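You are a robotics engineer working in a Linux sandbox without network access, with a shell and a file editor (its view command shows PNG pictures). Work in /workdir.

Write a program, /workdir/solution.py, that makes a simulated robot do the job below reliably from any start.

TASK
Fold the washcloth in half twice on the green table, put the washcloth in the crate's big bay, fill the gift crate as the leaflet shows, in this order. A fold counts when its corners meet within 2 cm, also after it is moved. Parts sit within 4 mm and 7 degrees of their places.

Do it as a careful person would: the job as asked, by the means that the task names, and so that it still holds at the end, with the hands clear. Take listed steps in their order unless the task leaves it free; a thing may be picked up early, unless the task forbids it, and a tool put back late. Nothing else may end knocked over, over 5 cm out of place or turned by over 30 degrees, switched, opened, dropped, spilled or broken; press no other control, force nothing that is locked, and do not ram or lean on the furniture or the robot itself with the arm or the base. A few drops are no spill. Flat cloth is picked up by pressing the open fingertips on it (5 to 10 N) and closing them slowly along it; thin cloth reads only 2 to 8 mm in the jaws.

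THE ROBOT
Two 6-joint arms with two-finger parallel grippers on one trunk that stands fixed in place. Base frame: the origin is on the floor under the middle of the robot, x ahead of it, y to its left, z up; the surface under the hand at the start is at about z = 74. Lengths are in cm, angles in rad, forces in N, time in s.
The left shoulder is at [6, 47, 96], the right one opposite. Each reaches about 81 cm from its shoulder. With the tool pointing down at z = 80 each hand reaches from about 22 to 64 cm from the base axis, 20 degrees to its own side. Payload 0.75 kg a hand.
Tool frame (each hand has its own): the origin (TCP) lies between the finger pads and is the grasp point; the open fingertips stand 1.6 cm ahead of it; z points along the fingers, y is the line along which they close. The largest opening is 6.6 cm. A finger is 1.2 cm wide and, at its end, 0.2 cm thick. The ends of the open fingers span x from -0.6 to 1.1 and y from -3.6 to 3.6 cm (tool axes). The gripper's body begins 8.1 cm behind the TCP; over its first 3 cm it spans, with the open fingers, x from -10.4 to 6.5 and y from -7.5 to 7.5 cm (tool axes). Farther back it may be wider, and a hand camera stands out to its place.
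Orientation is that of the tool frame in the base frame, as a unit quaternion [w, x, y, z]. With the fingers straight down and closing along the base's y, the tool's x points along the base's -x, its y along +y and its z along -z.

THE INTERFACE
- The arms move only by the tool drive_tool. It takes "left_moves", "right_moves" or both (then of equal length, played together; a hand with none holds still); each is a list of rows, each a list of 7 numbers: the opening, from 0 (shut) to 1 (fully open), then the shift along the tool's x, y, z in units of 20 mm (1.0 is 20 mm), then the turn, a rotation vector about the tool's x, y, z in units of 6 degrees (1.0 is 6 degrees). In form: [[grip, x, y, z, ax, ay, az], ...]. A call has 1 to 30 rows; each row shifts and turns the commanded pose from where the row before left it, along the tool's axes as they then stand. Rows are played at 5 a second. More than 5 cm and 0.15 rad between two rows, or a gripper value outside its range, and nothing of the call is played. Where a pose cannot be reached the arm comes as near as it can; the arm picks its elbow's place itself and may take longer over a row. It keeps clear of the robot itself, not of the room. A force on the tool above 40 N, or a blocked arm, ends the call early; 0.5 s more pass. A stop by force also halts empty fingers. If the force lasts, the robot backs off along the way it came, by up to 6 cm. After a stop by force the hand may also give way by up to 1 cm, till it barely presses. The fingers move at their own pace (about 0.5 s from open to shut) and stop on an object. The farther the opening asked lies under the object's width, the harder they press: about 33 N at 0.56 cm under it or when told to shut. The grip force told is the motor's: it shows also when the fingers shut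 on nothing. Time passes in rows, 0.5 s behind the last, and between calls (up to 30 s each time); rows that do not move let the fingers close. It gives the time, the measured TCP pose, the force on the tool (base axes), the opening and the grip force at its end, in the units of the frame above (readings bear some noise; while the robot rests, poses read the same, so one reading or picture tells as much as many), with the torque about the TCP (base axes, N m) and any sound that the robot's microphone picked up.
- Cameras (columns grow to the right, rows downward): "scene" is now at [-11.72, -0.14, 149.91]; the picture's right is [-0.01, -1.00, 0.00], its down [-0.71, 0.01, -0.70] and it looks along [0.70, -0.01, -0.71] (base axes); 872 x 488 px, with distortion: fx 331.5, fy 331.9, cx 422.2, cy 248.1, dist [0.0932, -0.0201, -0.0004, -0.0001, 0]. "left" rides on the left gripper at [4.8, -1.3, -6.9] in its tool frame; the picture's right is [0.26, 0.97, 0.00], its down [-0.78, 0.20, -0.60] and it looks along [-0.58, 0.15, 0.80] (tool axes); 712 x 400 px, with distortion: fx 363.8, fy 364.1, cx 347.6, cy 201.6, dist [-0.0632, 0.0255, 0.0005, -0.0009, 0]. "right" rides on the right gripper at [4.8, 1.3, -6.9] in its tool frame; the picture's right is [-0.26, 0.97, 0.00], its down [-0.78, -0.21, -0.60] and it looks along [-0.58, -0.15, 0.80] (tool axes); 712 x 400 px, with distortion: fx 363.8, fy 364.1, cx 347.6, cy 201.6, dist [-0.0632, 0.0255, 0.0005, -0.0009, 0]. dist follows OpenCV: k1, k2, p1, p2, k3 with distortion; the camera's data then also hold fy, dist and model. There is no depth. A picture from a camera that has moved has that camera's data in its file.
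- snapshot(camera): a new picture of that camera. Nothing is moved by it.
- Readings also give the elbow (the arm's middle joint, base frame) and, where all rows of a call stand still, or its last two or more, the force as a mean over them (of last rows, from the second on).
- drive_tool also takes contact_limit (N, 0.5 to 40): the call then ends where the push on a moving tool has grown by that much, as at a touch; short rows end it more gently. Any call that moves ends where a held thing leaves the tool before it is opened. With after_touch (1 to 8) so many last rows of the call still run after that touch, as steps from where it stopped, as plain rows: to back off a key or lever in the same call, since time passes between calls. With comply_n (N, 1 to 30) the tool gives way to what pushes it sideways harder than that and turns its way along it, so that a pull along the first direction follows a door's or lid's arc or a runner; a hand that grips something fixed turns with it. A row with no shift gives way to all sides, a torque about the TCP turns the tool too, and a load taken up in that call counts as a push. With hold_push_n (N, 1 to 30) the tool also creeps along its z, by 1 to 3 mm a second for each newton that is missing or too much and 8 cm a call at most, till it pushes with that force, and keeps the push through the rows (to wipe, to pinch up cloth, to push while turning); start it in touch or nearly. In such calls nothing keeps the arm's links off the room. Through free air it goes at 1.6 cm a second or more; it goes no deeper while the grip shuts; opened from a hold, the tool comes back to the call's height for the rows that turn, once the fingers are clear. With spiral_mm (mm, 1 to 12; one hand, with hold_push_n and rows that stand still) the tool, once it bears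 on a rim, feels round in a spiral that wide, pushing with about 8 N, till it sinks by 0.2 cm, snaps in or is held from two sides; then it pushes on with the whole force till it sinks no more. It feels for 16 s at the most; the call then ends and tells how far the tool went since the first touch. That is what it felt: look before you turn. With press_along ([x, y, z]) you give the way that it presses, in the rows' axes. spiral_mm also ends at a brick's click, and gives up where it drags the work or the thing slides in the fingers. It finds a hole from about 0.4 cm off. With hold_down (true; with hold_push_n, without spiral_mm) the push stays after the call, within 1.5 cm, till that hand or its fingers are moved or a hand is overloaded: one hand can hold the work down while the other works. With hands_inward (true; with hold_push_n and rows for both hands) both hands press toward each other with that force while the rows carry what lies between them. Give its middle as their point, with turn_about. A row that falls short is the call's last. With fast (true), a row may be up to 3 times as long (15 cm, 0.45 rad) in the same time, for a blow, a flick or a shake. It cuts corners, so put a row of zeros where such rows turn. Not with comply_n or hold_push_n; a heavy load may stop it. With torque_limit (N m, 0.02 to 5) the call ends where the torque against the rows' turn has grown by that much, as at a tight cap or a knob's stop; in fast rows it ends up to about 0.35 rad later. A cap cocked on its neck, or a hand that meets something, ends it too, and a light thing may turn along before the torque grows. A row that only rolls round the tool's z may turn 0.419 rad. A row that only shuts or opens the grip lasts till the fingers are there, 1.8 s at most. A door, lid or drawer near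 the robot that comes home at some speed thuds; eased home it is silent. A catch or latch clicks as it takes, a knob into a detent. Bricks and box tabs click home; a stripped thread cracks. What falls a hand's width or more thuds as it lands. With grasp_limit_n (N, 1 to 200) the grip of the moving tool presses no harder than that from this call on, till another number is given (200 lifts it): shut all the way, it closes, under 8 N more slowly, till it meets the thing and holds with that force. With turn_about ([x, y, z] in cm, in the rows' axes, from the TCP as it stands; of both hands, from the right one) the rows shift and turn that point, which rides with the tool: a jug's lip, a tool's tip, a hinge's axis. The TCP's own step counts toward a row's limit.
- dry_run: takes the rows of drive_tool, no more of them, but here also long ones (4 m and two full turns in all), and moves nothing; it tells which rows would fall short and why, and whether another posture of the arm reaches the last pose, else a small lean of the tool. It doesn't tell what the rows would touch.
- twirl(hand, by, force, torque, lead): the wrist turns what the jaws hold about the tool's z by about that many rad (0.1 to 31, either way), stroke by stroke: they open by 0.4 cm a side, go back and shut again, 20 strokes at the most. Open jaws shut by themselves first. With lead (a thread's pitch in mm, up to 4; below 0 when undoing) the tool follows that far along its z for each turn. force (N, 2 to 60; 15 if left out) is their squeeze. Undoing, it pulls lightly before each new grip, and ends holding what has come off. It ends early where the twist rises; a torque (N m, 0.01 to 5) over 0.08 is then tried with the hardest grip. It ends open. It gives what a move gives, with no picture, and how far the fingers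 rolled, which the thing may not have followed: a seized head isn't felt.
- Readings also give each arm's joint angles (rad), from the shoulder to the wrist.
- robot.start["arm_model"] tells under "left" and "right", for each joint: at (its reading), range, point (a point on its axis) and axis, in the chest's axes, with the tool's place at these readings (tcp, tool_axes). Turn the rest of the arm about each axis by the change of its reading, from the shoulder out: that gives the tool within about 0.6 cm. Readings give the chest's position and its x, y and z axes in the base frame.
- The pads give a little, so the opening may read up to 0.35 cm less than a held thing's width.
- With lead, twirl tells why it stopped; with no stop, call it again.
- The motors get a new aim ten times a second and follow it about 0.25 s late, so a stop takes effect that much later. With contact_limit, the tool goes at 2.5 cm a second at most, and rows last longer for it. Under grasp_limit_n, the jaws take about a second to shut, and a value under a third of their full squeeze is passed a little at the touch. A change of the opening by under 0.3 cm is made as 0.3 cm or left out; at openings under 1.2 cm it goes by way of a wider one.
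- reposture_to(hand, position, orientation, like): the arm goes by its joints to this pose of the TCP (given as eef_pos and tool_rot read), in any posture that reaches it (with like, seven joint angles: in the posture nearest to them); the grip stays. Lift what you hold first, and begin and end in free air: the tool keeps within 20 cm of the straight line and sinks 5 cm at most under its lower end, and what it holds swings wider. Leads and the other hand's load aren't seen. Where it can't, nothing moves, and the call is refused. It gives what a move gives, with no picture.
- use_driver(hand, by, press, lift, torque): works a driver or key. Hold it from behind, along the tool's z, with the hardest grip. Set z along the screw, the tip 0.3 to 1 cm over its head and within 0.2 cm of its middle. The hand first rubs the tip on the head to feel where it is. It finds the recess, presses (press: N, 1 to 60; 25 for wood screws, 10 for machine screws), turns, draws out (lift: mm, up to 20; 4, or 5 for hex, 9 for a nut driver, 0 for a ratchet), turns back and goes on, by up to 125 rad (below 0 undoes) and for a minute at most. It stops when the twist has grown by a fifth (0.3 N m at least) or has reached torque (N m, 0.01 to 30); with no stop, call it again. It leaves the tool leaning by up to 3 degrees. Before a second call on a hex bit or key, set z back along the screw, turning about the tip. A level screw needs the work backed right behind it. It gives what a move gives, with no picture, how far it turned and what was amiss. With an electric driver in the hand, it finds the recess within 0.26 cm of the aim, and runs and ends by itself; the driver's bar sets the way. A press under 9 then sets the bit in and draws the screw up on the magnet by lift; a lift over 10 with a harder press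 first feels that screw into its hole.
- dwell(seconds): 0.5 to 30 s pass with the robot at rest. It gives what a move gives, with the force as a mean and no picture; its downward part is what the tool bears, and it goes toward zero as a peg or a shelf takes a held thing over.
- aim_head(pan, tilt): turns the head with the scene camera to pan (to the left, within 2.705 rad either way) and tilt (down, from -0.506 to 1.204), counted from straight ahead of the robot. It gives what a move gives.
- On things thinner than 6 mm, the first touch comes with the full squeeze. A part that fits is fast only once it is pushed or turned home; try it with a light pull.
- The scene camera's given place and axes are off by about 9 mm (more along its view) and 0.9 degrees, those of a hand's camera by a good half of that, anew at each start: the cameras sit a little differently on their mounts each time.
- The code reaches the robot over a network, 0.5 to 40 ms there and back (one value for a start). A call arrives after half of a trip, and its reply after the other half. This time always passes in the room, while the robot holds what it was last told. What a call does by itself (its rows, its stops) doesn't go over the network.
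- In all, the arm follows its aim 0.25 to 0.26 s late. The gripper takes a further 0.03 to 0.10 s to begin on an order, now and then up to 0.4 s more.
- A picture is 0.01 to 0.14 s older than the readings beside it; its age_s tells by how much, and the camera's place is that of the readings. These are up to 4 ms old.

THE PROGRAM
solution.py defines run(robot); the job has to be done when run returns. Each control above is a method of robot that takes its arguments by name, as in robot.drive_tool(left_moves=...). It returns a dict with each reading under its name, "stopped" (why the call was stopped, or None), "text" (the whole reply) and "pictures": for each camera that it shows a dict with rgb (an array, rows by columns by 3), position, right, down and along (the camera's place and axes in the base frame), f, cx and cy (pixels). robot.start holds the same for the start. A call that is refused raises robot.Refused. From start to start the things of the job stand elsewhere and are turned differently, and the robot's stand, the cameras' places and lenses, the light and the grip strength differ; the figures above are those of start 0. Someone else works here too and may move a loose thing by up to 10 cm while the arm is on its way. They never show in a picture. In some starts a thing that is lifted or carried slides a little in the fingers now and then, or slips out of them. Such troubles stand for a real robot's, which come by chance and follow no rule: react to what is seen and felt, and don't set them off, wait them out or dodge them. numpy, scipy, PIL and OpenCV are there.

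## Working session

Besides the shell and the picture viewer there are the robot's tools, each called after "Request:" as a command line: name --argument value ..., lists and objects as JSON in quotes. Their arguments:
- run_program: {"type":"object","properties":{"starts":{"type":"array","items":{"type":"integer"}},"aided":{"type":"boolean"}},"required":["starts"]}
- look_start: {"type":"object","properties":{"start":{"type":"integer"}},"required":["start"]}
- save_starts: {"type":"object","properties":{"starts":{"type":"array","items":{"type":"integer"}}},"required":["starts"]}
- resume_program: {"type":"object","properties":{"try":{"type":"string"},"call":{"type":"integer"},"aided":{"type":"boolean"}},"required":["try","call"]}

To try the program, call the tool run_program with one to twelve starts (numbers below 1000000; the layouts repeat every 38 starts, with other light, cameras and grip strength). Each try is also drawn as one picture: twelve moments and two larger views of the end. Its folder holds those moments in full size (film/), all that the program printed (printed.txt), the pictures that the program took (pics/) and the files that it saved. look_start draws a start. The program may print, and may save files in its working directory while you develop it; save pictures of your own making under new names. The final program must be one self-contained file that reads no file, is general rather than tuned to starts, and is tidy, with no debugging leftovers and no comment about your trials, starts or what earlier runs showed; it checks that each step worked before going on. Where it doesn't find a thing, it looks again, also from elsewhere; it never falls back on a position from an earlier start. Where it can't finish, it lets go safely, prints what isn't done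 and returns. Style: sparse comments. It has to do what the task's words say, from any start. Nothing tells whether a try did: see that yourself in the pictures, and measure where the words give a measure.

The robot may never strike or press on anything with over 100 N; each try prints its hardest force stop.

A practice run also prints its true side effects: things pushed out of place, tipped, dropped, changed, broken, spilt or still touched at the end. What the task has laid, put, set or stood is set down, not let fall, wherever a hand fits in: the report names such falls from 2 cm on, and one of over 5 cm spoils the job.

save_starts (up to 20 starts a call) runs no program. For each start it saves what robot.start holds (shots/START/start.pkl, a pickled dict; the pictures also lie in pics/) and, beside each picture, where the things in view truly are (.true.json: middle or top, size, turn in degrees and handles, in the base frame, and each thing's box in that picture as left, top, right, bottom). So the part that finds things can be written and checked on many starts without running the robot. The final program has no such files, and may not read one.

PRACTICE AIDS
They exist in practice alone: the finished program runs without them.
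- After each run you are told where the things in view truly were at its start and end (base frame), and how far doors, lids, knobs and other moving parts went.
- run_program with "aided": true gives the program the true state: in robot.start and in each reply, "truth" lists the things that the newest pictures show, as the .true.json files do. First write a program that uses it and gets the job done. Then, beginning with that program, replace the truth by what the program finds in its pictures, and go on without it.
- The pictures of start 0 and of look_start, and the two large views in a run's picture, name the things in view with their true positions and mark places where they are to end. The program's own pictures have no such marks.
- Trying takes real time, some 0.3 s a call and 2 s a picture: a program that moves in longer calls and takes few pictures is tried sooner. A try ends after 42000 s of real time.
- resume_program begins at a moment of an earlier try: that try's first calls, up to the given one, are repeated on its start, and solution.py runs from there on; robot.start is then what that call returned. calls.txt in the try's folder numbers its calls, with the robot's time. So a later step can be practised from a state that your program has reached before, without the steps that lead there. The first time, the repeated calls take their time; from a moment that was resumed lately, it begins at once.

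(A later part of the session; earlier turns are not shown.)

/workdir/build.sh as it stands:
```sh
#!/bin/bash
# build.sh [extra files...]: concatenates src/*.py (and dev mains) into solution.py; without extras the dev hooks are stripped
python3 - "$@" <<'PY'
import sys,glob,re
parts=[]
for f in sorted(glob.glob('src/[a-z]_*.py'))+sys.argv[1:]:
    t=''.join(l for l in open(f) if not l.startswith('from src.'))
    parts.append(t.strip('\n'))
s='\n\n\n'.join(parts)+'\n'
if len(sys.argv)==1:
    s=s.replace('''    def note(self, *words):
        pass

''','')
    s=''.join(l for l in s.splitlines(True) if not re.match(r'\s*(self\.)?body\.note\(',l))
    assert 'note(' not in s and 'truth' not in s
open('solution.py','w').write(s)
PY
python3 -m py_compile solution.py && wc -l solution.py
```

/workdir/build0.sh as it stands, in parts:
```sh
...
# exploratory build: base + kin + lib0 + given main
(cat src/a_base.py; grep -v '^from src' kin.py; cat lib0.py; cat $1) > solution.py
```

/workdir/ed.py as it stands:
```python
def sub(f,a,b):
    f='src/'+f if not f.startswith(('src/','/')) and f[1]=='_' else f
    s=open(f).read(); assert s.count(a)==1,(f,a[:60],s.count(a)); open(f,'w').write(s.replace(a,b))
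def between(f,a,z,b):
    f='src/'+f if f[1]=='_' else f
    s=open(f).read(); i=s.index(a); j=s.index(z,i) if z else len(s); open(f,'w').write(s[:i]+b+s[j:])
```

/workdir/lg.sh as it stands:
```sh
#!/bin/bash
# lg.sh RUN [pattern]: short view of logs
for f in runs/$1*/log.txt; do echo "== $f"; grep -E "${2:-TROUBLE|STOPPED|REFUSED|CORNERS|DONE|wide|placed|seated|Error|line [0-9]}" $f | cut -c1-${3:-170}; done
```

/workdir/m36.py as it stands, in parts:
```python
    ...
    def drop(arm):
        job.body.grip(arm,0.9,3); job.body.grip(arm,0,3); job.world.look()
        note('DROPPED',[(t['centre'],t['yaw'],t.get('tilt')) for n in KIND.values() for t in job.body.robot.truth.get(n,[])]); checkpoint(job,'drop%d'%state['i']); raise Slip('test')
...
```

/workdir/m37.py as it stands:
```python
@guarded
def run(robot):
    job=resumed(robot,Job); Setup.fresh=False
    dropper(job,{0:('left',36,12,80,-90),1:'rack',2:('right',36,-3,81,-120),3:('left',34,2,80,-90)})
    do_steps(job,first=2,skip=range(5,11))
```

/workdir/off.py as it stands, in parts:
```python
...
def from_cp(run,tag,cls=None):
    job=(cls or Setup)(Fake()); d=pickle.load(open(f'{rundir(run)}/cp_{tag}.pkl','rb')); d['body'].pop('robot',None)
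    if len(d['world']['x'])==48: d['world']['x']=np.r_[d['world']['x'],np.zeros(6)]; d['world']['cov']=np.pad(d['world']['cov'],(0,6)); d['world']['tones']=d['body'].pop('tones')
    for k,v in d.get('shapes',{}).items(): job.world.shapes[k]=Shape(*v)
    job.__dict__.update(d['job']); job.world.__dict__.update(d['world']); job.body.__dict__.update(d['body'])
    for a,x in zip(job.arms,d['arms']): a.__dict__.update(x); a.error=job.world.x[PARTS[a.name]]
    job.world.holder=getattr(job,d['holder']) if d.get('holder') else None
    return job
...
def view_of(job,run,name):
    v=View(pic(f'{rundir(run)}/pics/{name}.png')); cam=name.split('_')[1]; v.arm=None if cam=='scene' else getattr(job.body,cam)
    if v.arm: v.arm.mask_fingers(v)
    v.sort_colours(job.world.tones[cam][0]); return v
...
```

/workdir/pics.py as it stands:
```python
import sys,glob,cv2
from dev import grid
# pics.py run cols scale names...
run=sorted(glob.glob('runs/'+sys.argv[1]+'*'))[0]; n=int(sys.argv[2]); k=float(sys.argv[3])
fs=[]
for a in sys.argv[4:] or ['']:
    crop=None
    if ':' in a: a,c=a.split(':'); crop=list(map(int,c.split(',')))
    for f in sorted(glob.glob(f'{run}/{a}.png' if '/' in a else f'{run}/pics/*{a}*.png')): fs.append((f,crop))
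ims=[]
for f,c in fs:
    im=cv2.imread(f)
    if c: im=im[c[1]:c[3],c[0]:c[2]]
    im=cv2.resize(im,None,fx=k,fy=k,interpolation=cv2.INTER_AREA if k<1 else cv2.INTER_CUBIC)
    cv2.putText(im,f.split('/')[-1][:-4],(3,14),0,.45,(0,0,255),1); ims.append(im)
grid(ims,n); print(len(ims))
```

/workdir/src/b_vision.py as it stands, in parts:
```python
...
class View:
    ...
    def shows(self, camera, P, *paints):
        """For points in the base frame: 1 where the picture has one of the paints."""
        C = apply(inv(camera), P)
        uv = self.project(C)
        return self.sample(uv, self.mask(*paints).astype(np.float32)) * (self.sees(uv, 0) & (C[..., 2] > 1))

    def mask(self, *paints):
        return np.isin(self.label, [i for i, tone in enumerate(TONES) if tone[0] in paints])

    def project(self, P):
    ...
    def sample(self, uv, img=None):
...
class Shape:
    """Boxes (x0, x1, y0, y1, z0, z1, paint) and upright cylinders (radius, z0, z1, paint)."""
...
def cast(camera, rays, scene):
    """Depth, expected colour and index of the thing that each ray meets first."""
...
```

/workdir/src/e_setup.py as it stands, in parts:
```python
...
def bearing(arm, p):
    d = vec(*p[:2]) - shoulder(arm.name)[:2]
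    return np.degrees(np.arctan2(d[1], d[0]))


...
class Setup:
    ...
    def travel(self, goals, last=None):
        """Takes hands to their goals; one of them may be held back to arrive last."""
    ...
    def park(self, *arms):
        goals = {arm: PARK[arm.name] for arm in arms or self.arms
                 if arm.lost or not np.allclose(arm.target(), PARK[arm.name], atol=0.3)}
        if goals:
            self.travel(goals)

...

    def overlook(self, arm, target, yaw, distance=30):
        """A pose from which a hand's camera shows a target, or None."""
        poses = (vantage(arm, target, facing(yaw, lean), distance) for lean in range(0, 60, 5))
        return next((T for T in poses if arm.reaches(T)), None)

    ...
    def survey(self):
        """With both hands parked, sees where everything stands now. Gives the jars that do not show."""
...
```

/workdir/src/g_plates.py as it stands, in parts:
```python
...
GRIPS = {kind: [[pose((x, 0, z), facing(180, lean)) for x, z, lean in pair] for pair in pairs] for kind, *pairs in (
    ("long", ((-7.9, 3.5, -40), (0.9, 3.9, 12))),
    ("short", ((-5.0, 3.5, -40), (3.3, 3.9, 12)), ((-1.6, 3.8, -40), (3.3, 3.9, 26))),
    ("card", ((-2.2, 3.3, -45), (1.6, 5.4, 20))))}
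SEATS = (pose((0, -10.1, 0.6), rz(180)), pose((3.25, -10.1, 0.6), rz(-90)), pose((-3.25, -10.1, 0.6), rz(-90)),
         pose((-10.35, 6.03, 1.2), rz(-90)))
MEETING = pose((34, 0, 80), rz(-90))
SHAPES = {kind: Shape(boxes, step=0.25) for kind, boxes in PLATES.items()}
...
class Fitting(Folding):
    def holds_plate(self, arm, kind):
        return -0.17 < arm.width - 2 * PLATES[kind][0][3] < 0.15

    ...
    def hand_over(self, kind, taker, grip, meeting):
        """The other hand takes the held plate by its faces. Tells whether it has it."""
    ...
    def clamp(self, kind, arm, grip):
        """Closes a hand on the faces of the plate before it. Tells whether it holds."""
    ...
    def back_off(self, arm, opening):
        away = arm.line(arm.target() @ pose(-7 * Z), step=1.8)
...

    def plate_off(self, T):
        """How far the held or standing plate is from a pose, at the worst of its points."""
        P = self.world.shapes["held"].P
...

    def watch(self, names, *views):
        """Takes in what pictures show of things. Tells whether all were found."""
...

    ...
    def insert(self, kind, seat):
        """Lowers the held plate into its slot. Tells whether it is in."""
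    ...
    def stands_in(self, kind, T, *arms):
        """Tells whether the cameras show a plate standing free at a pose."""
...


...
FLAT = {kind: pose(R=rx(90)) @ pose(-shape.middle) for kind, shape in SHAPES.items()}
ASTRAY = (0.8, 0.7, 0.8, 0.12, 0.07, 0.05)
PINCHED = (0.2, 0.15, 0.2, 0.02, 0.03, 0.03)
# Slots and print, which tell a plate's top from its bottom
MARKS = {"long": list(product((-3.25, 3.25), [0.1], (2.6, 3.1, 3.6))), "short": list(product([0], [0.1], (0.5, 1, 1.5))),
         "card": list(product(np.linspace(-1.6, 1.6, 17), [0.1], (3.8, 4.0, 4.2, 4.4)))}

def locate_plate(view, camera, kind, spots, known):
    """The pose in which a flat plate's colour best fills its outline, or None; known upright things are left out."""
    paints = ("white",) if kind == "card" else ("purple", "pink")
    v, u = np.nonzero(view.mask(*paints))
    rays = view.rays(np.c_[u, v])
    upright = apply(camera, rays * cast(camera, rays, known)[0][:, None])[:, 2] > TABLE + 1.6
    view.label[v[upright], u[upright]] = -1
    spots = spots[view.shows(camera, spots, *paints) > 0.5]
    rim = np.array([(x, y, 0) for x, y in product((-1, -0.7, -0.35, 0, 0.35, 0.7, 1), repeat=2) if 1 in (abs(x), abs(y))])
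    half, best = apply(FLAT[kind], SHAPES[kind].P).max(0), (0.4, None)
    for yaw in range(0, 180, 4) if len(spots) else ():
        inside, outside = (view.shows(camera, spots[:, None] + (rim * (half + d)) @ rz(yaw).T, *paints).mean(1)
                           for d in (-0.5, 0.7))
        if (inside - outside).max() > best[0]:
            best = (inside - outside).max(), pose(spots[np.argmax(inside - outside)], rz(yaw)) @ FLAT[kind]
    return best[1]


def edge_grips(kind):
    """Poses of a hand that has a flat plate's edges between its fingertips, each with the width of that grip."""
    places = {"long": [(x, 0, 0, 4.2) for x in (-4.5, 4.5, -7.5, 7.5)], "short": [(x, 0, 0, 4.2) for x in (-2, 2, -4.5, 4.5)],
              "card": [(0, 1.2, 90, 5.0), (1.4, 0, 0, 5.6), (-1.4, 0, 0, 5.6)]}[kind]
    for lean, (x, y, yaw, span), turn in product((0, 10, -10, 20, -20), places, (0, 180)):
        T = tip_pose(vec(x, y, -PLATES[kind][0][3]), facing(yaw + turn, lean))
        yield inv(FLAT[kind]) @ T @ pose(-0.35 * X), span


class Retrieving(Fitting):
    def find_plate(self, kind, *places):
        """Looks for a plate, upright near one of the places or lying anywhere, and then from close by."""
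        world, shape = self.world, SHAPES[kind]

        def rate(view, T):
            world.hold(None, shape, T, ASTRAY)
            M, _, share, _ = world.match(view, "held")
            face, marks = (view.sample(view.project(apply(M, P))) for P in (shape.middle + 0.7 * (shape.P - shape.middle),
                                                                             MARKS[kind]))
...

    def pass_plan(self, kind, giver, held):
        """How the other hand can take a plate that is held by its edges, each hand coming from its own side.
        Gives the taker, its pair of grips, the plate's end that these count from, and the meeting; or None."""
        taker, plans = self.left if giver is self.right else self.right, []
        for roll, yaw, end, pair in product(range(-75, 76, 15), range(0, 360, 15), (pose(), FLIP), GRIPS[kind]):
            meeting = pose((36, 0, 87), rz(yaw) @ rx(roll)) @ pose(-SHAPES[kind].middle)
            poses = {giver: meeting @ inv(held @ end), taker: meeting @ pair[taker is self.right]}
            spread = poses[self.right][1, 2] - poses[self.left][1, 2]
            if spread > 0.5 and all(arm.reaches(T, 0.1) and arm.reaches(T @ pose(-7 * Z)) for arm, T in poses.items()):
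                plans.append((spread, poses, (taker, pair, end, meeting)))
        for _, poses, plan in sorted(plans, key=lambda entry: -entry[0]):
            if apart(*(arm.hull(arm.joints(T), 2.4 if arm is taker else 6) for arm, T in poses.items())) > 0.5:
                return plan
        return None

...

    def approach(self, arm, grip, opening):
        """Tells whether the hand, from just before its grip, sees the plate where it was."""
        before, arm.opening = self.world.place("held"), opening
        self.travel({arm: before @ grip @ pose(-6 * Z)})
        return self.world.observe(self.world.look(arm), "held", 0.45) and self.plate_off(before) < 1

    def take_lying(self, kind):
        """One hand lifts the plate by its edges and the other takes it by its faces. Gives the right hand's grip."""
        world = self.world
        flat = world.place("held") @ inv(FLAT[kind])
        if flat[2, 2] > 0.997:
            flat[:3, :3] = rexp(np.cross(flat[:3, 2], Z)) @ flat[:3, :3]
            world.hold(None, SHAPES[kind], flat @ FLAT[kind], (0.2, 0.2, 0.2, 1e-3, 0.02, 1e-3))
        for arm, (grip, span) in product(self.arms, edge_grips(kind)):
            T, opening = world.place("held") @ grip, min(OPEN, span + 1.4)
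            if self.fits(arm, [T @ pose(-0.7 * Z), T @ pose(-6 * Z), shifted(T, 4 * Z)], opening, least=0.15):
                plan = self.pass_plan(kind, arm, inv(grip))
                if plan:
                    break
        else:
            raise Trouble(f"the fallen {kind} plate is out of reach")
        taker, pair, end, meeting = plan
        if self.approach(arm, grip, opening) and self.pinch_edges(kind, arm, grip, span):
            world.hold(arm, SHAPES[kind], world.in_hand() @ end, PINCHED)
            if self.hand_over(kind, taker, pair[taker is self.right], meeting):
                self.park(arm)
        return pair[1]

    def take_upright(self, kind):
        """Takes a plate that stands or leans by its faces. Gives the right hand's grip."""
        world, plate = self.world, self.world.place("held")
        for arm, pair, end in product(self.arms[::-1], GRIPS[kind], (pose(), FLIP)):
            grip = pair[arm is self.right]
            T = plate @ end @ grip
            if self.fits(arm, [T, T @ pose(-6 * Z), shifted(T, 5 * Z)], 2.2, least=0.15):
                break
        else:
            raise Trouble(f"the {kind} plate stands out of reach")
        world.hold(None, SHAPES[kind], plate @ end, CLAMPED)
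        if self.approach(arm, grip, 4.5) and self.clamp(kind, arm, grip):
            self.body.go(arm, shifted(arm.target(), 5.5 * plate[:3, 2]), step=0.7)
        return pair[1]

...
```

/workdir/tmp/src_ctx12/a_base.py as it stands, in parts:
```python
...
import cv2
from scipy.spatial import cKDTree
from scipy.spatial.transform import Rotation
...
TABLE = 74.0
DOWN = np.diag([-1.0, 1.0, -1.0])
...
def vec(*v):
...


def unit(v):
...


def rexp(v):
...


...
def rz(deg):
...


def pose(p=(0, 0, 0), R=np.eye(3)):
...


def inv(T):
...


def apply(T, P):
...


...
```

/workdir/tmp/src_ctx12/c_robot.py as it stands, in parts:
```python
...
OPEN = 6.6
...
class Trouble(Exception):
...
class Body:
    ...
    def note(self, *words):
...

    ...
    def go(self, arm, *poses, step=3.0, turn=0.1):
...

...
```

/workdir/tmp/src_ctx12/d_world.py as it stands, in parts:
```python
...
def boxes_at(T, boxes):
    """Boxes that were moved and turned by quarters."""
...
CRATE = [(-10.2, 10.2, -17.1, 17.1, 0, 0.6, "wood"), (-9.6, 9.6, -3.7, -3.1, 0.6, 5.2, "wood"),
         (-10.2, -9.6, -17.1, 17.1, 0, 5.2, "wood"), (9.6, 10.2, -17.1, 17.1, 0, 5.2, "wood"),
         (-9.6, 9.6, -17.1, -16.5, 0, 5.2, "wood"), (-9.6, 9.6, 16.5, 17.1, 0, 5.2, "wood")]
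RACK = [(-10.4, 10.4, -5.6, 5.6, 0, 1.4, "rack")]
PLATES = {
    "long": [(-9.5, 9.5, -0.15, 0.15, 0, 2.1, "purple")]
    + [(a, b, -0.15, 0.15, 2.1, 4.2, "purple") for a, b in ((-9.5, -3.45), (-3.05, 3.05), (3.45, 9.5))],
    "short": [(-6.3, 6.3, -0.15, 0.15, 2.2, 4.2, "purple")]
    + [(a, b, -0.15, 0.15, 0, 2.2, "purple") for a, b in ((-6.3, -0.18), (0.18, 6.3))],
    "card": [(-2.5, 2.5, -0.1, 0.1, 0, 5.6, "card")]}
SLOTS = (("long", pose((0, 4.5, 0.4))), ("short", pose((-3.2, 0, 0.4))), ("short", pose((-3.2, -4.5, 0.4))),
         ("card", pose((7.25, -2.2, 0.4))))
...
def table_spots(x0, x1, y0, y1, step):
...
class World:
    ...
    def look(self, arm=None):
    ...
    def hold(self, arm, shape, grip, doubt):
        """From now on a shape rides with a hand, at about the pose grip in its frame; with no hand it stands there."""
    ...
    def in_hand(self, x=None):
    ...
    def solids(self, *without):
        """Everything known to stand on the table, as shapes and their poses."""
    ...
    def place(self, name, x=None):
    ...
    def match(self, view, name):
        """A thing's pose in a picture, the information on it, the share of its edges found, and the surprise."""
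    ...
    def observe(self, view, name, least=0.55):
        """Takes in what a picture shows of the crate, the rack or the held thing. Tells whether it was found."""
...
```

View /workdir/runs/077_start119/film.png

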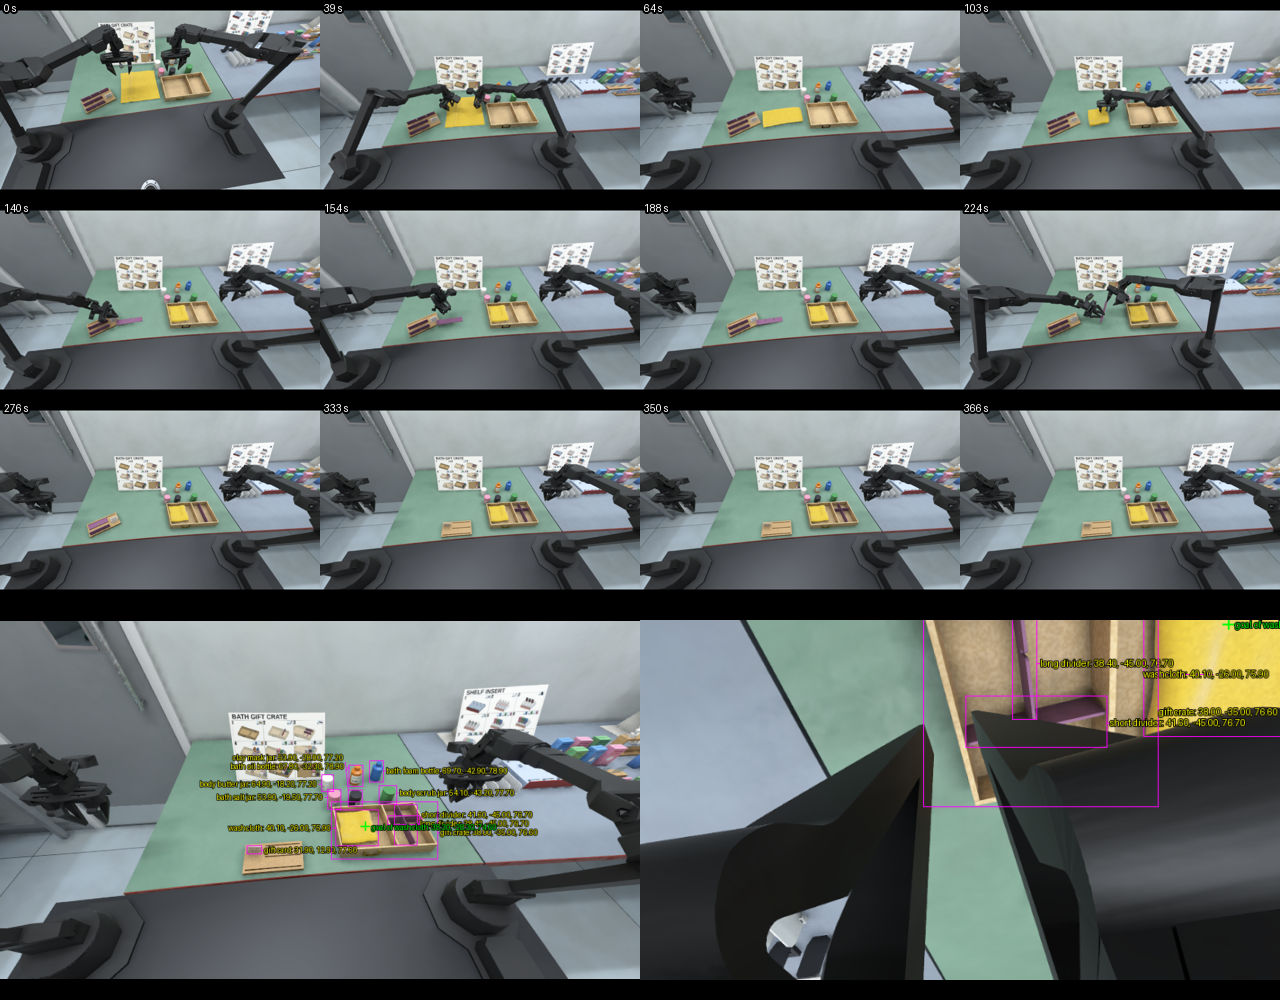

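```bash
cd /workdir && ./lg.sh 077 "DROP|rate|found|edges|clamp|TROUBLE|STOP|DONE|stands|left grip|drawn|observe held|Trace|Error" 250 | sed 's/  */ /g'
```

```text
== runs/077_start119/log.txt
093 left grip 1.00 -7.90 [ 0.05 0.06 0.05 -0. 0. -0. ] 0.18
094 drawn 0.18 (true [ 1.6 66.7 7.3] est [ 1.69 66.77 7.23] yaw -64.00 -64.70 tilt 0 0.40 crate [ 38.3 -35. ])
098 DROPPED (((36.90 11.50 75.00) -82.00 90) ((34.50 32.60 76.50) -64.00 0) ((30.50 30.60 76.50) -64.00 0) ((37.40 22.40 77.20) -64.00 7))
101 observe crate None 0.99 0.01 [ 0. -0. 0.01 -0. -0. -0. ]
102 rate [39.89 32.07 74.4 ] 0.61 34.00
102 rate [ 38.02 -44.81 74.6 ] 0.39 13.31
102 rate [34.41 11.88 74.8 ] 0.58 52.20
104 rate [39.89 32.07 74.4 ] 0.43 75.66
104 observe held left 0.43 1.85 [ 0.59 -0.06 0.09 0.14 -0. 0. ]
104 found False [[ 0.43 0.9 -0. 39.89] [-0.9 0.43 0. 32.07] [ 0. 0. 1. 74.4 ] [ 0. 0. 0. 1. ]] (true [-3.8 67.6 2.5] est [ 1.86 66.77 2.5 ] yaw -64.00 -64.40 tilt 0 0.00 crate [ 38.3 -35. ])
107 rate [34.41 11.88 74.8 ] 0.54 56.94
107 rate [38.59 12.32 74.8 ] 0.51 25.48
107 observe held left 0.73 3.74 [-0.32 -0.41 0.26 -0.16 0.03 0.06]
107 observe held None 0.58 7.43 [ 0.15 0.33 0.01 0.08 -0. 0.03]
107 found True [[-0.14 -0.06 0.99 34.59] [ 0.99 -0.1 0.13 11.68] [ 0.09 0.99 0.08 74.74] [ 0. 0. 0. 1. ]] (true [-1.4 46.5 1. ] est [-1.34 46.65 0.9 ] yaw -82.00 97.90 tilt 90 85.60 crate [ 38.3 -35. ])
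110 observe held left 0.40 4.03 [-0.15 0.24 -0. 0.04 0. -0.01]
112 observe crate None 0.99 0.01 [-0. -0. 0.01 -0. -0. 0. ]
113 rate [39.85 32.08 74.4 ] 0.60 33.88
113 rate [ 37.99 -44.8 74.6 ] 0.46 8.52
113 rate [34.41 11.88 74.8 ] 0.58 53.17
115 rate [39.85 32.08 74.4 ] 0.41 116.90
115 observe held left 0.41 2.26 [-0.73 -0.05 0.12 0.15 0. 0.01]
115 found False [[ 0.43 0.9 -0. 39.85] [-0.9 0.43 0. 32.08] [ 0. 0. 1. 74.4 ] [ 0. 0. 0. 1. ]] (true [-3.8 67.6 2.5] est [ 1.83 66.78 2.5 ] yaw -64.00 -64.20 tilt 0 0.00 crate [ 38.3 -35. ])
118 rate [34.41 11.88 74.8 ] 0.64 5.87
118 rate [38.59 12.32 74.8 ] 0.56 9.45
118 observe held left 0.64 0.45 [-0.02 -0.14 0.25 0.03 0.02 0.02]
118 observe held None 0.64 4.95 [-0.18 0.24 0.03 0.01 -0.01 0.02]
118 found True [[-0.12 0.04 0.99 34.68] [ 0.99 -0.03 0.12 11.77] [ 0.04 1. -0.03 74.9 ] [ 0. 0. 0. 1. ]] (true [-1.4 46.5 1. ] est [-1.23 46.71 0.83] yaw -82.00 97.00 tilt 90 91.90 crate [ 38.3 -35. ])
121 observe held left 0.41 5.60 [-0.43 0.29 -0.11 0. 0.03 -0. ]
123 observe crate None 0.99 0.00 [ 0. -0. 0. -0. -0. -0.]
124 rate [39.82 32.1 74.4 ] 0.61 34.38
124 rate [ 37.97 -44.78 74.6 ] 0.41 35.56
124 rate [34.41 11.88 74.8 ] 0.58 55.04
126 rate [39.82 32.1 74.4 ] 0.45 70.45
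126 observe held left 0.45 8.36 [-0.15 -0.25 0.21 0.11 0.18 0.04]
126 found False [[ 0.43 0.9 -0. 39.82] [-0.9 0.43 -0. 32.1 ] [ 0. 0. 1. 74.4 ] [ 0. 0. 0. 1. ]] (true [-3.8 67.6 2.5] est [ 1.82 66.79 2.5 ] yaw -64.00 -64.20 tilt 0 0.00 crate [ 38.3 -35. ])
129 rate [34.41 11.88 74.8 ] 0.62 137.30
129 rate [38.59 12.32 74.8 ] 0.56 9.10
129 observe held left 0.62 2.60 [-0.23 0.06 0.18 0.01 0.03 0.07]
129 observe held None 0.57 0.26 [ 0.06 0.06 0.05 0. -0. 0. ]
129 found True [[-0.14 0.03 0.99 34.62] [ 0.99 -0.08 0.14 11.72] [ 0.08 1. -0.01 74.92] [ 0. 0. 0. 1. ]] (true [-1.4 46.5 1. ] est [-1.26 46.68 0.89] yaw -82.00 97.80 tilt 90 90.80 crate [ 38.3 -35. ])
132 observe held left 0.45 1.86 [-0.19 0.14 -0.1 0. 0. 0. ]
139 edges [ 0.19 -0.41 0.46 0.01 0.01 -0. ] 4.08
141 edges lifted 4.08 (true [-1.3 46.9 4.6] est [-1.32 46.61 0.98] yaw -80.00 98.00 tilt 88 90.90 crate [ 38.3 -35. ])
144 observe held None 0.81 7.84 [ 0.37 0.44 -0.01 -0.02 0.02 0.02]
145 observe held right 0.68 0.63 [-0.08 0.01 0.01 -0.01 0.01 0. ]
149 clamp right None [ 0.19 0.03 -0.08 0.01 -0.01 0.01] 0.18 (true [-1.5 35.2 13. ] est [-1.47 35.1 13.02] yaw 166.00 -13.00 tilt 29 28.70 crate [ 38.3 -35. ])
154 observe crate None 0.98 0.00 [-0. -0. 0. -0. -0. -0.]
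154 observe held None 0.87 0.14 [-0.04 -0.01 -0.03 -0. 0. -0. ]
154 observe crate right 1.00 0.77 [ 0.17 -0. -0. 0. -0. -0. ]
154 observe held right 0.68 0.93 [-0.06 0.01 -0.06 0.01 -0. -0. ]
154 hover (true [ -0.1 -10. 10.2] est [-0.02 -9.98 10.39] yaw -1.00 179.30 tilt 6 5.80 crate [ 38.3 -35. ])
163 entered None [-0.07 -0.03 -0.17 0. -0. 0. ] [-2.3 0.1 9.8] (true [ 0. -10.1 2.7] est [ 0.04 -10.14 2.79] yaw 0.00 179.70 tilt 0 0.10 crate [ 38.3 -35. ])
165 observe crate None 0.98 0.01 [-0. 0. 0. 0. -0. -0.]
165 observe held None 0.72 0.09 [-0.05 -0.03 -0.02 -0. 0. -0. ]
165 observe crate right 0.85 0.15 [ 0. 0. -0.04 0. 0. -0. ]
165 observe held right 0.58 0.11 [-0.01 0.01 -0.03 -0. 0. 0. ]
167 observe held right 0.69 3.62 [-0.01 -0.05 0.25 -0.01 0.02 0. ]
167 stands True 0.41 (true [ 0. -10.1 2.7] est [ -0.09 -10.11 2.91] yaw 0.00 -179.90 tilt 0 1.40 crate [ 38.3 -35. ])
167 DONE the long divider 256.10
172 left grip 1.00 -5.00 [ 0.16 -0.02 0.13 -0. 0. 0. ] 0.18
173 drawn 0.18 (true [-3.9 67.6 7.4] est [-3.78 67.76 7.35] yaw -64.00 -64.00 tilt 0 0.50 crate [ 38.3 -35. ])
176 DROPPED (((38.30 -45.10 76.70) 0.00 0) ((36.40 33.50 75.50) -64.00 90) ((30.50 30.60 76.50) -64.00 0) ((37.40 22.40 77.20) -64.00 7))
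179 observe crate None 0.96 0.02 [-0.01 -0.01 0. -0. 0. -0. ]
180 rate [34.33 33. 74.4 ] 0.96 20.74
180 rate [ 41.22 -44.79 74.6 ] 0.39 29.86
180 rate [35.01 33.18 74.8 ] 0.00 17.24
182 rate [34.33 33. 74.4 ] 0.61 53.37
182 observe held left 0.61 3.53 [-0.12 0.11 -0.11 0.18 0.07 0.02]
182 observe held None 0.92 13.76 [-0.22 -3.74 0.64 -0.01 -0. 0. ]
182 found True [[ 0.46 0.88 -0.13 30.95] [-0.89 0.44 -0.14 31.61] [-0.07 0.18 0.98 74.26] [ 0. 0. 0. 1. ]] (true [-7.8 65.6 2.5] est [-7.32 66. 2.32] yaw -64.00 -62.70 tilt 0 11.00 crate [ 38.3 -35. ])
185 observe held left 0.90 0.35 [-0.06 0.09 -0.02 0. -0. -0. ]
188 clamp left None [-0.02 -0.13 0.01 -0. -0. 0.02] 0.21 (true [-7.5 65.7 2.5] est [-7.35 65.95 2.3 ] yaw -64.00 117.20 tilt 9 11.10 crate [ 38.3 -35. ])
192 observe held None 0.57 0.11 [-0.06 0.03 0.03 0. 0. 0. ]
193 observe held right 0.56 2.92 [ 0.13 -0.28 -0.14 0. -0. 0.01]
197 clamp right None [ 0.01 -0.02 -0.08 0. 0. 0. ] 0.18 (true [-4.3 38.4 7.9] est [-4.24 38.36 7.73] yaw 90.00 -89.60 tilt 5 0.80 crate [ 38.3 -35. ])
201 observe crate None 0.94 0.01 [-0.01 -0. 0. -0. 0. -0. ]
201 observe held None 0.90 1.15 [ 0.02 0.02 0.16 -0. 0.02 -0. ]
201 observe crate right 0.92 1.38 [ 0.03 -0.07 0.03 0. -0. -0. ]
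201 observe held right 0.75 0.97 [-0.05 0.01 0.02 0.01 -0. -0. ]
201 hover (true [ 3.1 -9.8 11. ] est [ 3.09 -10. 10.99] yaw 90.00 -89.80 tilt 13 9.90 crate [ 38.3 -35. ])
210 STOPPED drive_tool stopped in row 9 (right hand): the force on the tool changed by as much as was asked; the commanded pose now lies on the row's line, as far along as the tool got
210 entered None [-0.18 -0.1 -0.74 0.01 0. -0. ] [-0.6 0.4 1.5] (true [ 3.3 -10.1 3.4] est [ 3.37 -10.25 3.35] yaw 90.00 -90.00 tilt 3 0.60 crate [ 38.3 -35. ])
212 observe crate None 0.94 0.08 [-0. 0.03 -0.01 0. 0. 0. ]
212 observe held None 0.89 0.73 [ 0.12 -0.07 -0. 0. -0. 0. ]
212 observe crate right 0.85 1.99 [-0.07 -0.12 -0.09 -0. 0. 0. ]
212 observe held right 0.82 0.24 [ 0.01 -0. -0.02 0. 0. -0. ]
214 observe held right 0.77 0.49 [ 0.02 0.13 -0.11 0. 0. 0. ]
214 stands True 0.10 (true [ 3.3 -10. 2.7] est [ 3.35 -10.1 2.61] yaw 90.00 -89.90 tilt 0 0.10 crate [ 38.3 -35. ])
214 DONE the first short divider 324.80
219 observe crate None 0.94 0.06 [ 0. 0.02 -0.01 0. 0. 0. ]
223 observe crate None 0.95 0.06 [ 0. 0.02 -0.01 0. 0. 0. ]
227 observe crate None 0.95 0.05 [ 0. 0.02 -0.01 0. 0. 0. ]
231 observe crate None 0.95 0.05 [ 0. 0.02 -0.01 0. 0. 0. ]
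235 observe crate None 0.95 0.04 [ 0. 0.02 -0.01 0. 0. 0. ]
235 TROUBLE the second short divider the hand does not get to the plate in the rack
```

```bash
cd /workdir && ls runs/077_start119/pics | grep png | tr '\n' ' ' | cut -c1-1500; ls runs/077_start119/*.pkl
```

```text
108_scene.png 110_left.png 120_scene.png 123_scene.png 124_scene.png 126_left.png 130_left.png 134_left.png 136_scene.png 137_scene.png 139_left.png 142_left.png 146_left.png 148_scene.png 149_scene.png 151_left.png 154_left.png 158_left.png 172_scene.png 173_right.png 182_scene.png 183_right.png 193_scene.png 194_right.png 196_right.png 198_left.png 206_scene.png 209_scene.png 210_scene.png 212_left.png 215_left.png 223_scene.png 224_right.png 231_scene.png 232_right.png 242_scene.png 243_right.png 245_right.png 247_left.png 250_scene.png 252_left.png 254_scene.png 256_left.png 258_scene.png 260_left.png 262_scene.png 264_left.png 266_scene.png 
runs/077_start119/cp_drop0.pkl
runs/077_start119/cp_drop1.pkl
runs/077_start119/cp_s2.pkl
runs/077_start119/cp_s3.pkl
runs/077_start119/cp_trouble4.pkl
```

```bash
cd /workdir && python3 pics.py 077 2 0.85 130_left 134_left 212_left 215_left 223_scene:150,130,862,488 210_scene:200,200,556,400
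```

```text
6
```

View /workdir/tmp/m.png

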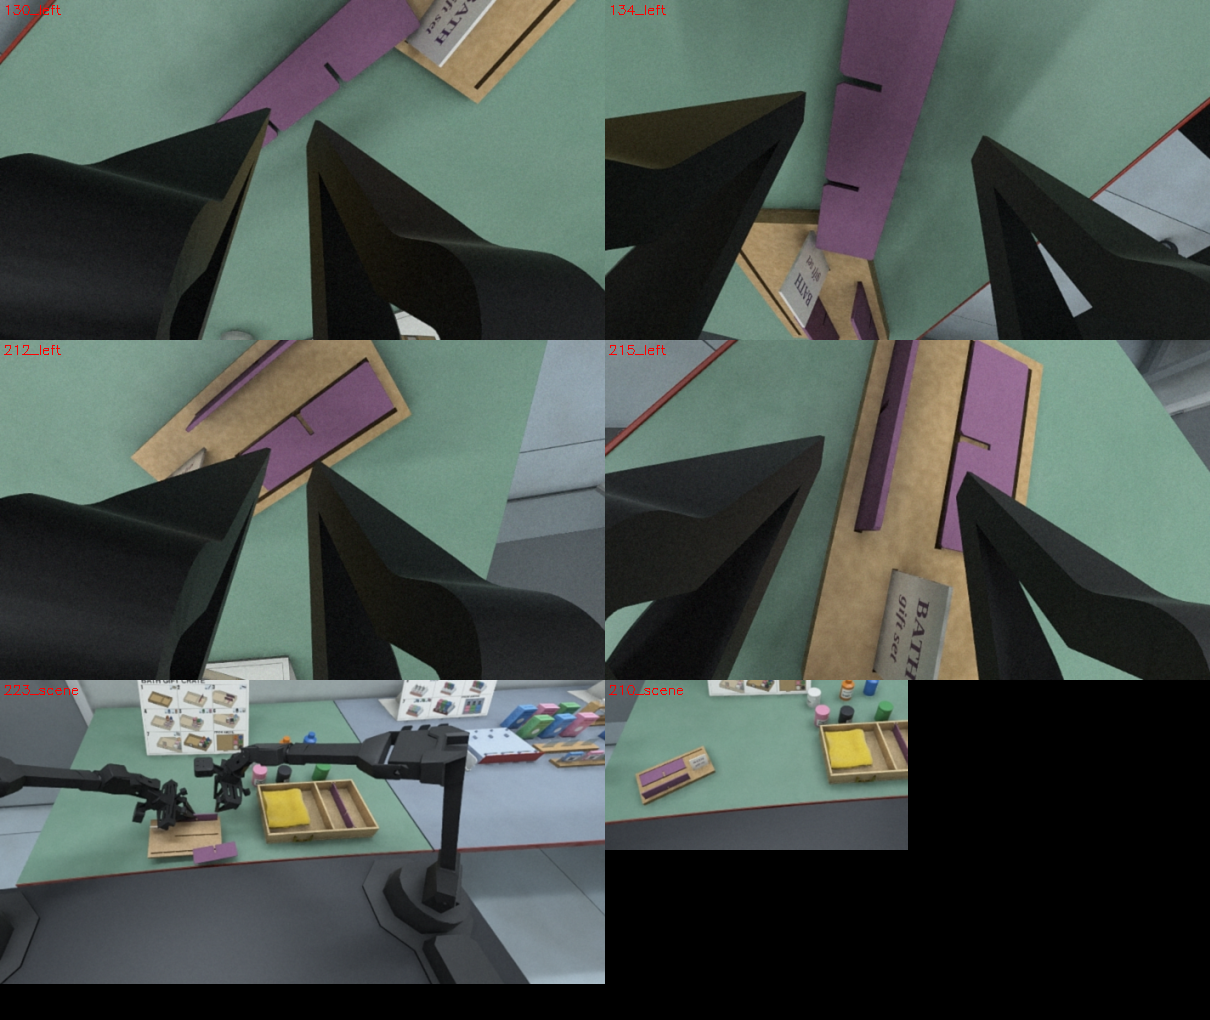

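```bash
cd /workdir
python3 - <<'E'
from ed import *
between('g_plates.py','def locate_plate','def edge_grips','''def floor_at(P, floors):
    """The height of the table, or of one of the floors, under each point."""
    camera = pose((40, 0, 900), DOWN)
    rays = unit(apply(inv(camera), P))
    return 900 - cast(camera, rays, floors)[0] * rays[:, 2]


def resting(kind, T, floors):
    """The pose in which a lying plate comes to rest from about the pose T."""
    flat = T @ inv(FLAT[kind])
    P = (0.85 * apply(FLAT[kind], SHAPES[kind].P)) @ flat[:3, :3].T
    z, *slope = linprog(X, -np.c_[np.ones(len(P)), P[:, :2]], -floor_at(P + flat[:3, 3], floors), bounds=(None, None)).x
    R = rexp(np.cross(flat[:3, 2], unit(Z - vec(*slope, 0)))) @ flat[:3, :3]
    return pose((*flat[:2, 3], z + PLATES[kind][0][3]), R) @ FLAT[kind]


def locate_plate(view, camera, kind, spots, known):
    """The pose in which a flat plate's colour best fills its outline, or None; known upright things are left out."""
    paints = ("white",) if kind == "card" else ("purple", "pink")
    v, u = np.nonzero(view.mask(*paints))
    rays = view.rays(np.c_[u, v])
    upright = apply(camera, rays * cast(camera, rays, known)[0][:, None])[:, 2] > TABLE + 1.6
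    view.label[v[upright], u[upright]] = -1
    spots = spots[view.shows(camera, spots + 0.0, *paints) + view.shows(camera, spots + (0.6, 0.6, 0), *paints) > 0.5]
    rim = np.array([(x, y, 0) for x, y in product((-1, -0.7, -0.35, 0, 0.35, 0.7, 1), repeat=2) if 1 in (abs(x), abs(y))])
    half, best = apply(FLAT[kind], SHAPES[kind].P).max(0), (0.45, None)
    for yaw in range(0, 180, 3) if len(spots) else ():
        inside, outside = (view.shows(camera, spots[:, None] + (rim * (half + d)) @ rz(yaw).T, *paints).mean(1)
                           for d in (-0.3, 0.45))
        if (inside - outside).max() > best[0]:
            best = (inside - outside).max(), pose(spots[np.argmax(inside - outside)], rz(yaw)) @ FLAT[kind]
    return best[1]


''')
sub('g_plates.py','''    spots = spots[view.shows(camera, spots + 0.0, *paints) + view.shows(camera, spots + (0.6, 0.6, 0), *paints) > 0.5]
''','''    spots = spots[view.shows(camera, spots[:, None] + vec(X, Y, -X, -Y), *paints).mean(1) > 0.4]
''')
sub('a_base.py','from scipy.spatial import cKDTree','from scipy.optimize import linprog\nfrom scipy.spatial import cKDTree')
between('g_plates.py','    def find_plate','    def pass_plan','''    def sees_lying(self, kind):
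        """Looks for a plate that lies anywhere, and then at it from straight above."""
        world, shape = self.world, SHAPES[kind]
        floors = [(Shape(boxes), world.place(name)) for name, boxes in (("rack", RACK), ("crate", CRATE))]

        def locate(view, spots):
            spots[:, 2] = floor_at(spots, floors) + 0.3
            return locate_plate(view, world.camera(view), kind, spots, world.solids())

        def rate(T):
            world.hold(None, shape, T, LYING)
            M, _, share, _ = world.match(view, "held")
            face, marks = (view.sample(view.project(apply(M, P))) for P in (0.7 * shape.P + 0.3 * shape.middle, MARKS[kind]))
            self.body.note("rate", T[:3, 3], share, np.linalg.norm(marks - np.median(face, 0), axis=1).mean())
            return share + np.linalg.norm(marks - np.median(face, 0), axis=1).mean() / 100

        scene = world.look()
        T = locate(scene, table_spots(world.front, 70, world.right_end, 60, 0.4))
        if T is None:
            return False
        x, y, _ = middle = apply(T, shape.middle)
        arm = self.left if y > 0 else self.right
        above = self.overlook(arm, middle, bearing(arm, middle), 28, range(50, 0, -5))
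        if above is None:
            return False
        arm.opening = OPEN
        self.travel({arm: above})
        view = world.look(arm)
        T = locate(view, table_spots(x - 3, x + 3, y - 3, y + 3, 0.2))
        if T is not None:
            T = resting(kind, T, floors) @ inv(FLAT[kind])
            turns = range(0, 360, 90 if kind == "card" else 180)
            world.hold(None, shape, max((T @ pose(R=rz(turn)) @ FLAT[kind] for turn in turns), key=rate), LYING)
            self.watch(["held"], view, scene)
            T = resting(kind, world.place("held"), floors)
            self.body.note("found", world.place("held")[:3].T, self.plate_off(T), self.truth())
            if self.plate_off(T) < 0.7:
                world.hold(None, shape, T, (0.2, 0.05, 0.2, 0.01, 0.02, 0.005))
        self.park()
        return T is not None

''')
sub('g_plates.py','''ASTRAY = (0.8, 0.7, 0.8, 0.12, 0.07, 0.05)
''','''LYING = (0.4, 0.6, 0.4, 0.08, 0.04, 0.04)
''')
sub('e_setup.py','''distance=30):''','''distance=30, leans=range(0, 60, 5)):''')
sub('e_setup.py','''distance) for lean in range(0, 60, 5))''','''distance) for lean in leans)''')
between('g_plates.py','    def approach','    def take_lying','''    def approach(self, arm, grip, opening):
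        """Tells whether the hand, from just before its grip, sees the plate where it was."""
        before, arm.opening = self.world.place("held"), opening
        self.travel({arm: before @ grip @ pose(-6 * Z)})
        return self.world.observe(self.world.look(arm), "held", 0.35) and self.plate_off(before) < 1.5

''')
between('g_plates.py','    def take_lying','        for arm, (grip, span)','''    def take_lying(self, index):
        """One hand lifts the plate by its edges and the other takes it by its faces. Gives the right hand's grip."""
        world, kind = self.world, SLOTS[index][0]
''')
between('g_plates.py','    def take_upright',None,'''    def take_again(self, index):
        """Draws a plate out of the crate that stands there amiss."""
        world, arm, kind = self.world, self.right, SLOTS[index][0]
        seat, grip = world.place("crate") @ SEATS[index], GRIPS[kind][0][1]
        world.hold(None, SHAPES[kind], seat, (0.4, 0.5, 0.8, 0.1, 0.07, 0.03))
        world.observe(world.look(), "held", 0.45)
        if self.plate_off(seat) < 4 and self.approach(arm, grip, 4.5) and self.clamp(kind, arm, grip):
            self.body.go(arm, seat @ pose(6 * Z) @ inv(world.in_hand()), step=0.6, turn=0.03)
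        return grip

    def pack_plate(self, index):
        world, kind, seat = self.world, SLOTS[index][0], SEATS[index]
        take = standing = self.draw_plate
        for _ in range(6):
            try:
                grip = take(index)
                if world.holder is self.left and self.holds_plate(self.left, kind):
                    self.hand_over(kind, self.right, grip, MEETING @ pose(-grip[0, 3] * X))
                inserted = world.holder is self.right and self.holds_plate(self.right, kind) and self.insert(kind, seat)
            except Slip:
                inserted = False
            arm = world.holder
            if arm and not inserted and arm.width > 0.04:
                raise Trouble(f"the {kind} plate does not show in the hand")
            world.drop()
            if arm:
                self.back_off(arm, 1.4)
            if arm is self.right:
                standing = self.take_again
                if self.stands_in(kind, world.place("crate") @ seat, arm, None):
                    world.drop()
                    world.shapes["crate"] = Shape(world.shapes["crate"].boxes + boxes_at(seat, PLATES[kind]))
                    return
            world.drop()
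            self.survey()
            take = self.take_lying if self.sees_lying(kind) else standing
        raise Trouble(f"the {kind} plate has got away")
''')
E
cat > t53.py <<'E'
from off import *
import time
job=from_cp('077','drop0',Job); w=job.world; w.drop()
for tag,name,kind in (('drop0','124_scene','long'),('drop1','210_scene','short')):
    job=from_cp('077',tag,Job); w=job.world; w.drop(); v=view_of(job,'077',name)
    floors = [(Shape(boxes), w.place(n)) for n, boxes in (("rack", RACK), ("crate", CRATE))]
    spots=table_spots(w.front,70,w.right_end,60,.4); t0=time.time(); spots[:,2]=floor_at(spots,floors)+.3
    T=locate_plate(v,w.camera(v),kind,spots,w.solids()); print(time.time()-t0)
    print(apply(T,SHAPES[kind].middle),T[:3,0]); T=resting(kind,T,floors); print(apply(T,SHAPES[kind].middle),T[:3,:3].T.ravel())
    for k in PLATES: print(k,locate_plate(v,w.camera(v),k,spots,w.solids()) is not None)
E
python3 t53.py
```

```text
0.22260737419128418
[37.3  12.1  74.28] [-0.1   0.99  0.  ]
[37.3 12.1 74.9] [-0.1   0.99  0.09  0.01 -0.09  1.    0.99  0.1  -0.  ]
long True
short True
card True
0.21957707405090332
[36.1 34.1 75.7] [-0.41  0.91  0.  ]
[36.1  34.1  75.55] [-0.41  0.91  0.    0.   -0.    1.    0.91  0.41 -0.  ]
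long True
short True
card True
```

```bash
cd /workdir && cat >> t53.py <<'E'
    T=locate_plate(v,w.camera(v),'card',spots,w.solids()); print(apply(T,SHAPES['card'].middle),w.front,w.right_end,w.leaflet is not None)
    uv=v.project(apply(inv(w.camera(v))@T,SHAPES['card'].P)); im=v.rgb[...,::-1].copy(); im[v.mask('white')]=(0,0,255)
    for p in uv: im[int(p[1]),int(p[0])]=(255,0,0)
    cv2.imwrite('tmp/m.png',im)
E
python3 t53.py | tail -1
```

```text
[52.9  55.3  74.28] 22.5 -67.5 True
```

View /workdir/tmp/m.png

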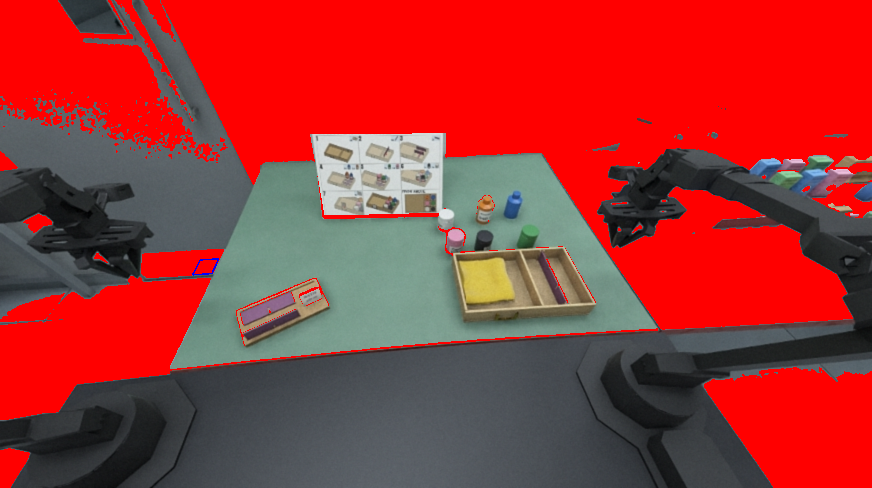

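```bash
cd /workdir && sed -i 's/max(0), (0.45, None)/max(0), (0.58, None)/' src/g_plates.py && sed -i '$d' t53.py && sed -i '$d' t53.py && sed -i '$d' t53.py && sed -i '$d' t53.py && python3 t53.py | grep -c True; ./build.sh spy.py tmp/res.py kit.py full.py m36.py m37.py
```

```text
3
2378 solution.py
```

Request:
resume_program --try "075_start119" --call 88 --aided true

```text
start 119: the program ran to its end; ended at 345 s after 165 calls; force stops 0; side effects: none; picture: runs/078_start119/film.png
truly, at the start (base frame, cm): washcloth middle [46.5, 0.1, 74.4], its own corners [[31.6, 14.8, 74.3], [31.6, -14.6, 74.3], [60.8, -14.4, 74.4], [61.4, 14.6, 74.3]], 99% lying open; green table top [65.5, -8.0, 74.0], turned -90.0 degrees; crate's big bay top [38.3, -28.3, 74.6], turned -90.0 degrees; long divider middle [40.1, 31.7, 76.5], turned -64.0 degrees; short divider middle [34.6, 32.6, 76.5], turned -64.0 degrees; short divider middle [30.6, 30.7, 76.5], turned -64.0 degrees; gift card middle [37.2, 22.3, 77.2], turned -64.0 degrees; bath oil bottle middle [67.8, -32.3, 78.9], turned -82.0 degrees; bath foam bottle middle [69.7, -42.9, 78.9], turned 36.0 degrees; bath salt jar middle [53.9, -19.5, 77.7], turned -65.0 degrees; body scrub jar middle [54.1, -43.2, 77.7], turned 61.0 degrees; body butter jar middle [64.9, -18.2, 77.2], turned -180.0 degrees; clay mask jar middle [53.9, -28.8, 77.2], turned -22.0 degrees; gift crate middle [38.0, -35.0, 76.6], turned -90.0 degrees; divider rack middle [36.0, 29.8, 74.7], turned -64.0 degrees
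truly, at the end (base frame, cm): washcloth middle [40.1, -25.9, 75.9], its own corners [[46.4, -19.2, 74.9], [46.7, -19.5, 77.3], [47.0, -18.6, 77.1], [47.3, -18.6, 75.5]], 25% lying open; green table top [65.5, -8.0, 74.0], turned -90.0 degrees; crate's big bay top [38.3, -28.1, 74.6], turned -90.0 degrees; long divider middle [38.5, -44.9, 76.7], turned 0.0 degrees; short divider middle [41.7, -44.9, 76.7], turned -90.0 degrees; short divider middle [34.1, -1.8, 74.1], turned 60.0 degrees; gift card middle [37.4, 22.4, 77.2], turned -63.0 degrees; bath oil bottle middle [67.8, -32.3, 78.9], turned -82.0 degrees; bath foam bottle middle [69.7, -42.9, 78.9], turned 36.0 degrees; bath salt jar middle [53.9, -19.5, 77.7], turned -65.0 degrees; body scrub jar middle [54.1, -43.2, 77.7], turned 61.0 degrees; body butter jar middle [64.9, -18.2, 77.2], turned -180.0 degrees; clay mask jar middle [53.9, -28.8, 77.2], turned -22.0 degrees; gift crate middle [38.1, -34.8, 76.6], turned -90.0 degrees; divider rack middle [35.9, 29.7, 74.7], turned -63.0 degrees
TROUBLE the second short divider the short plate has got away
```

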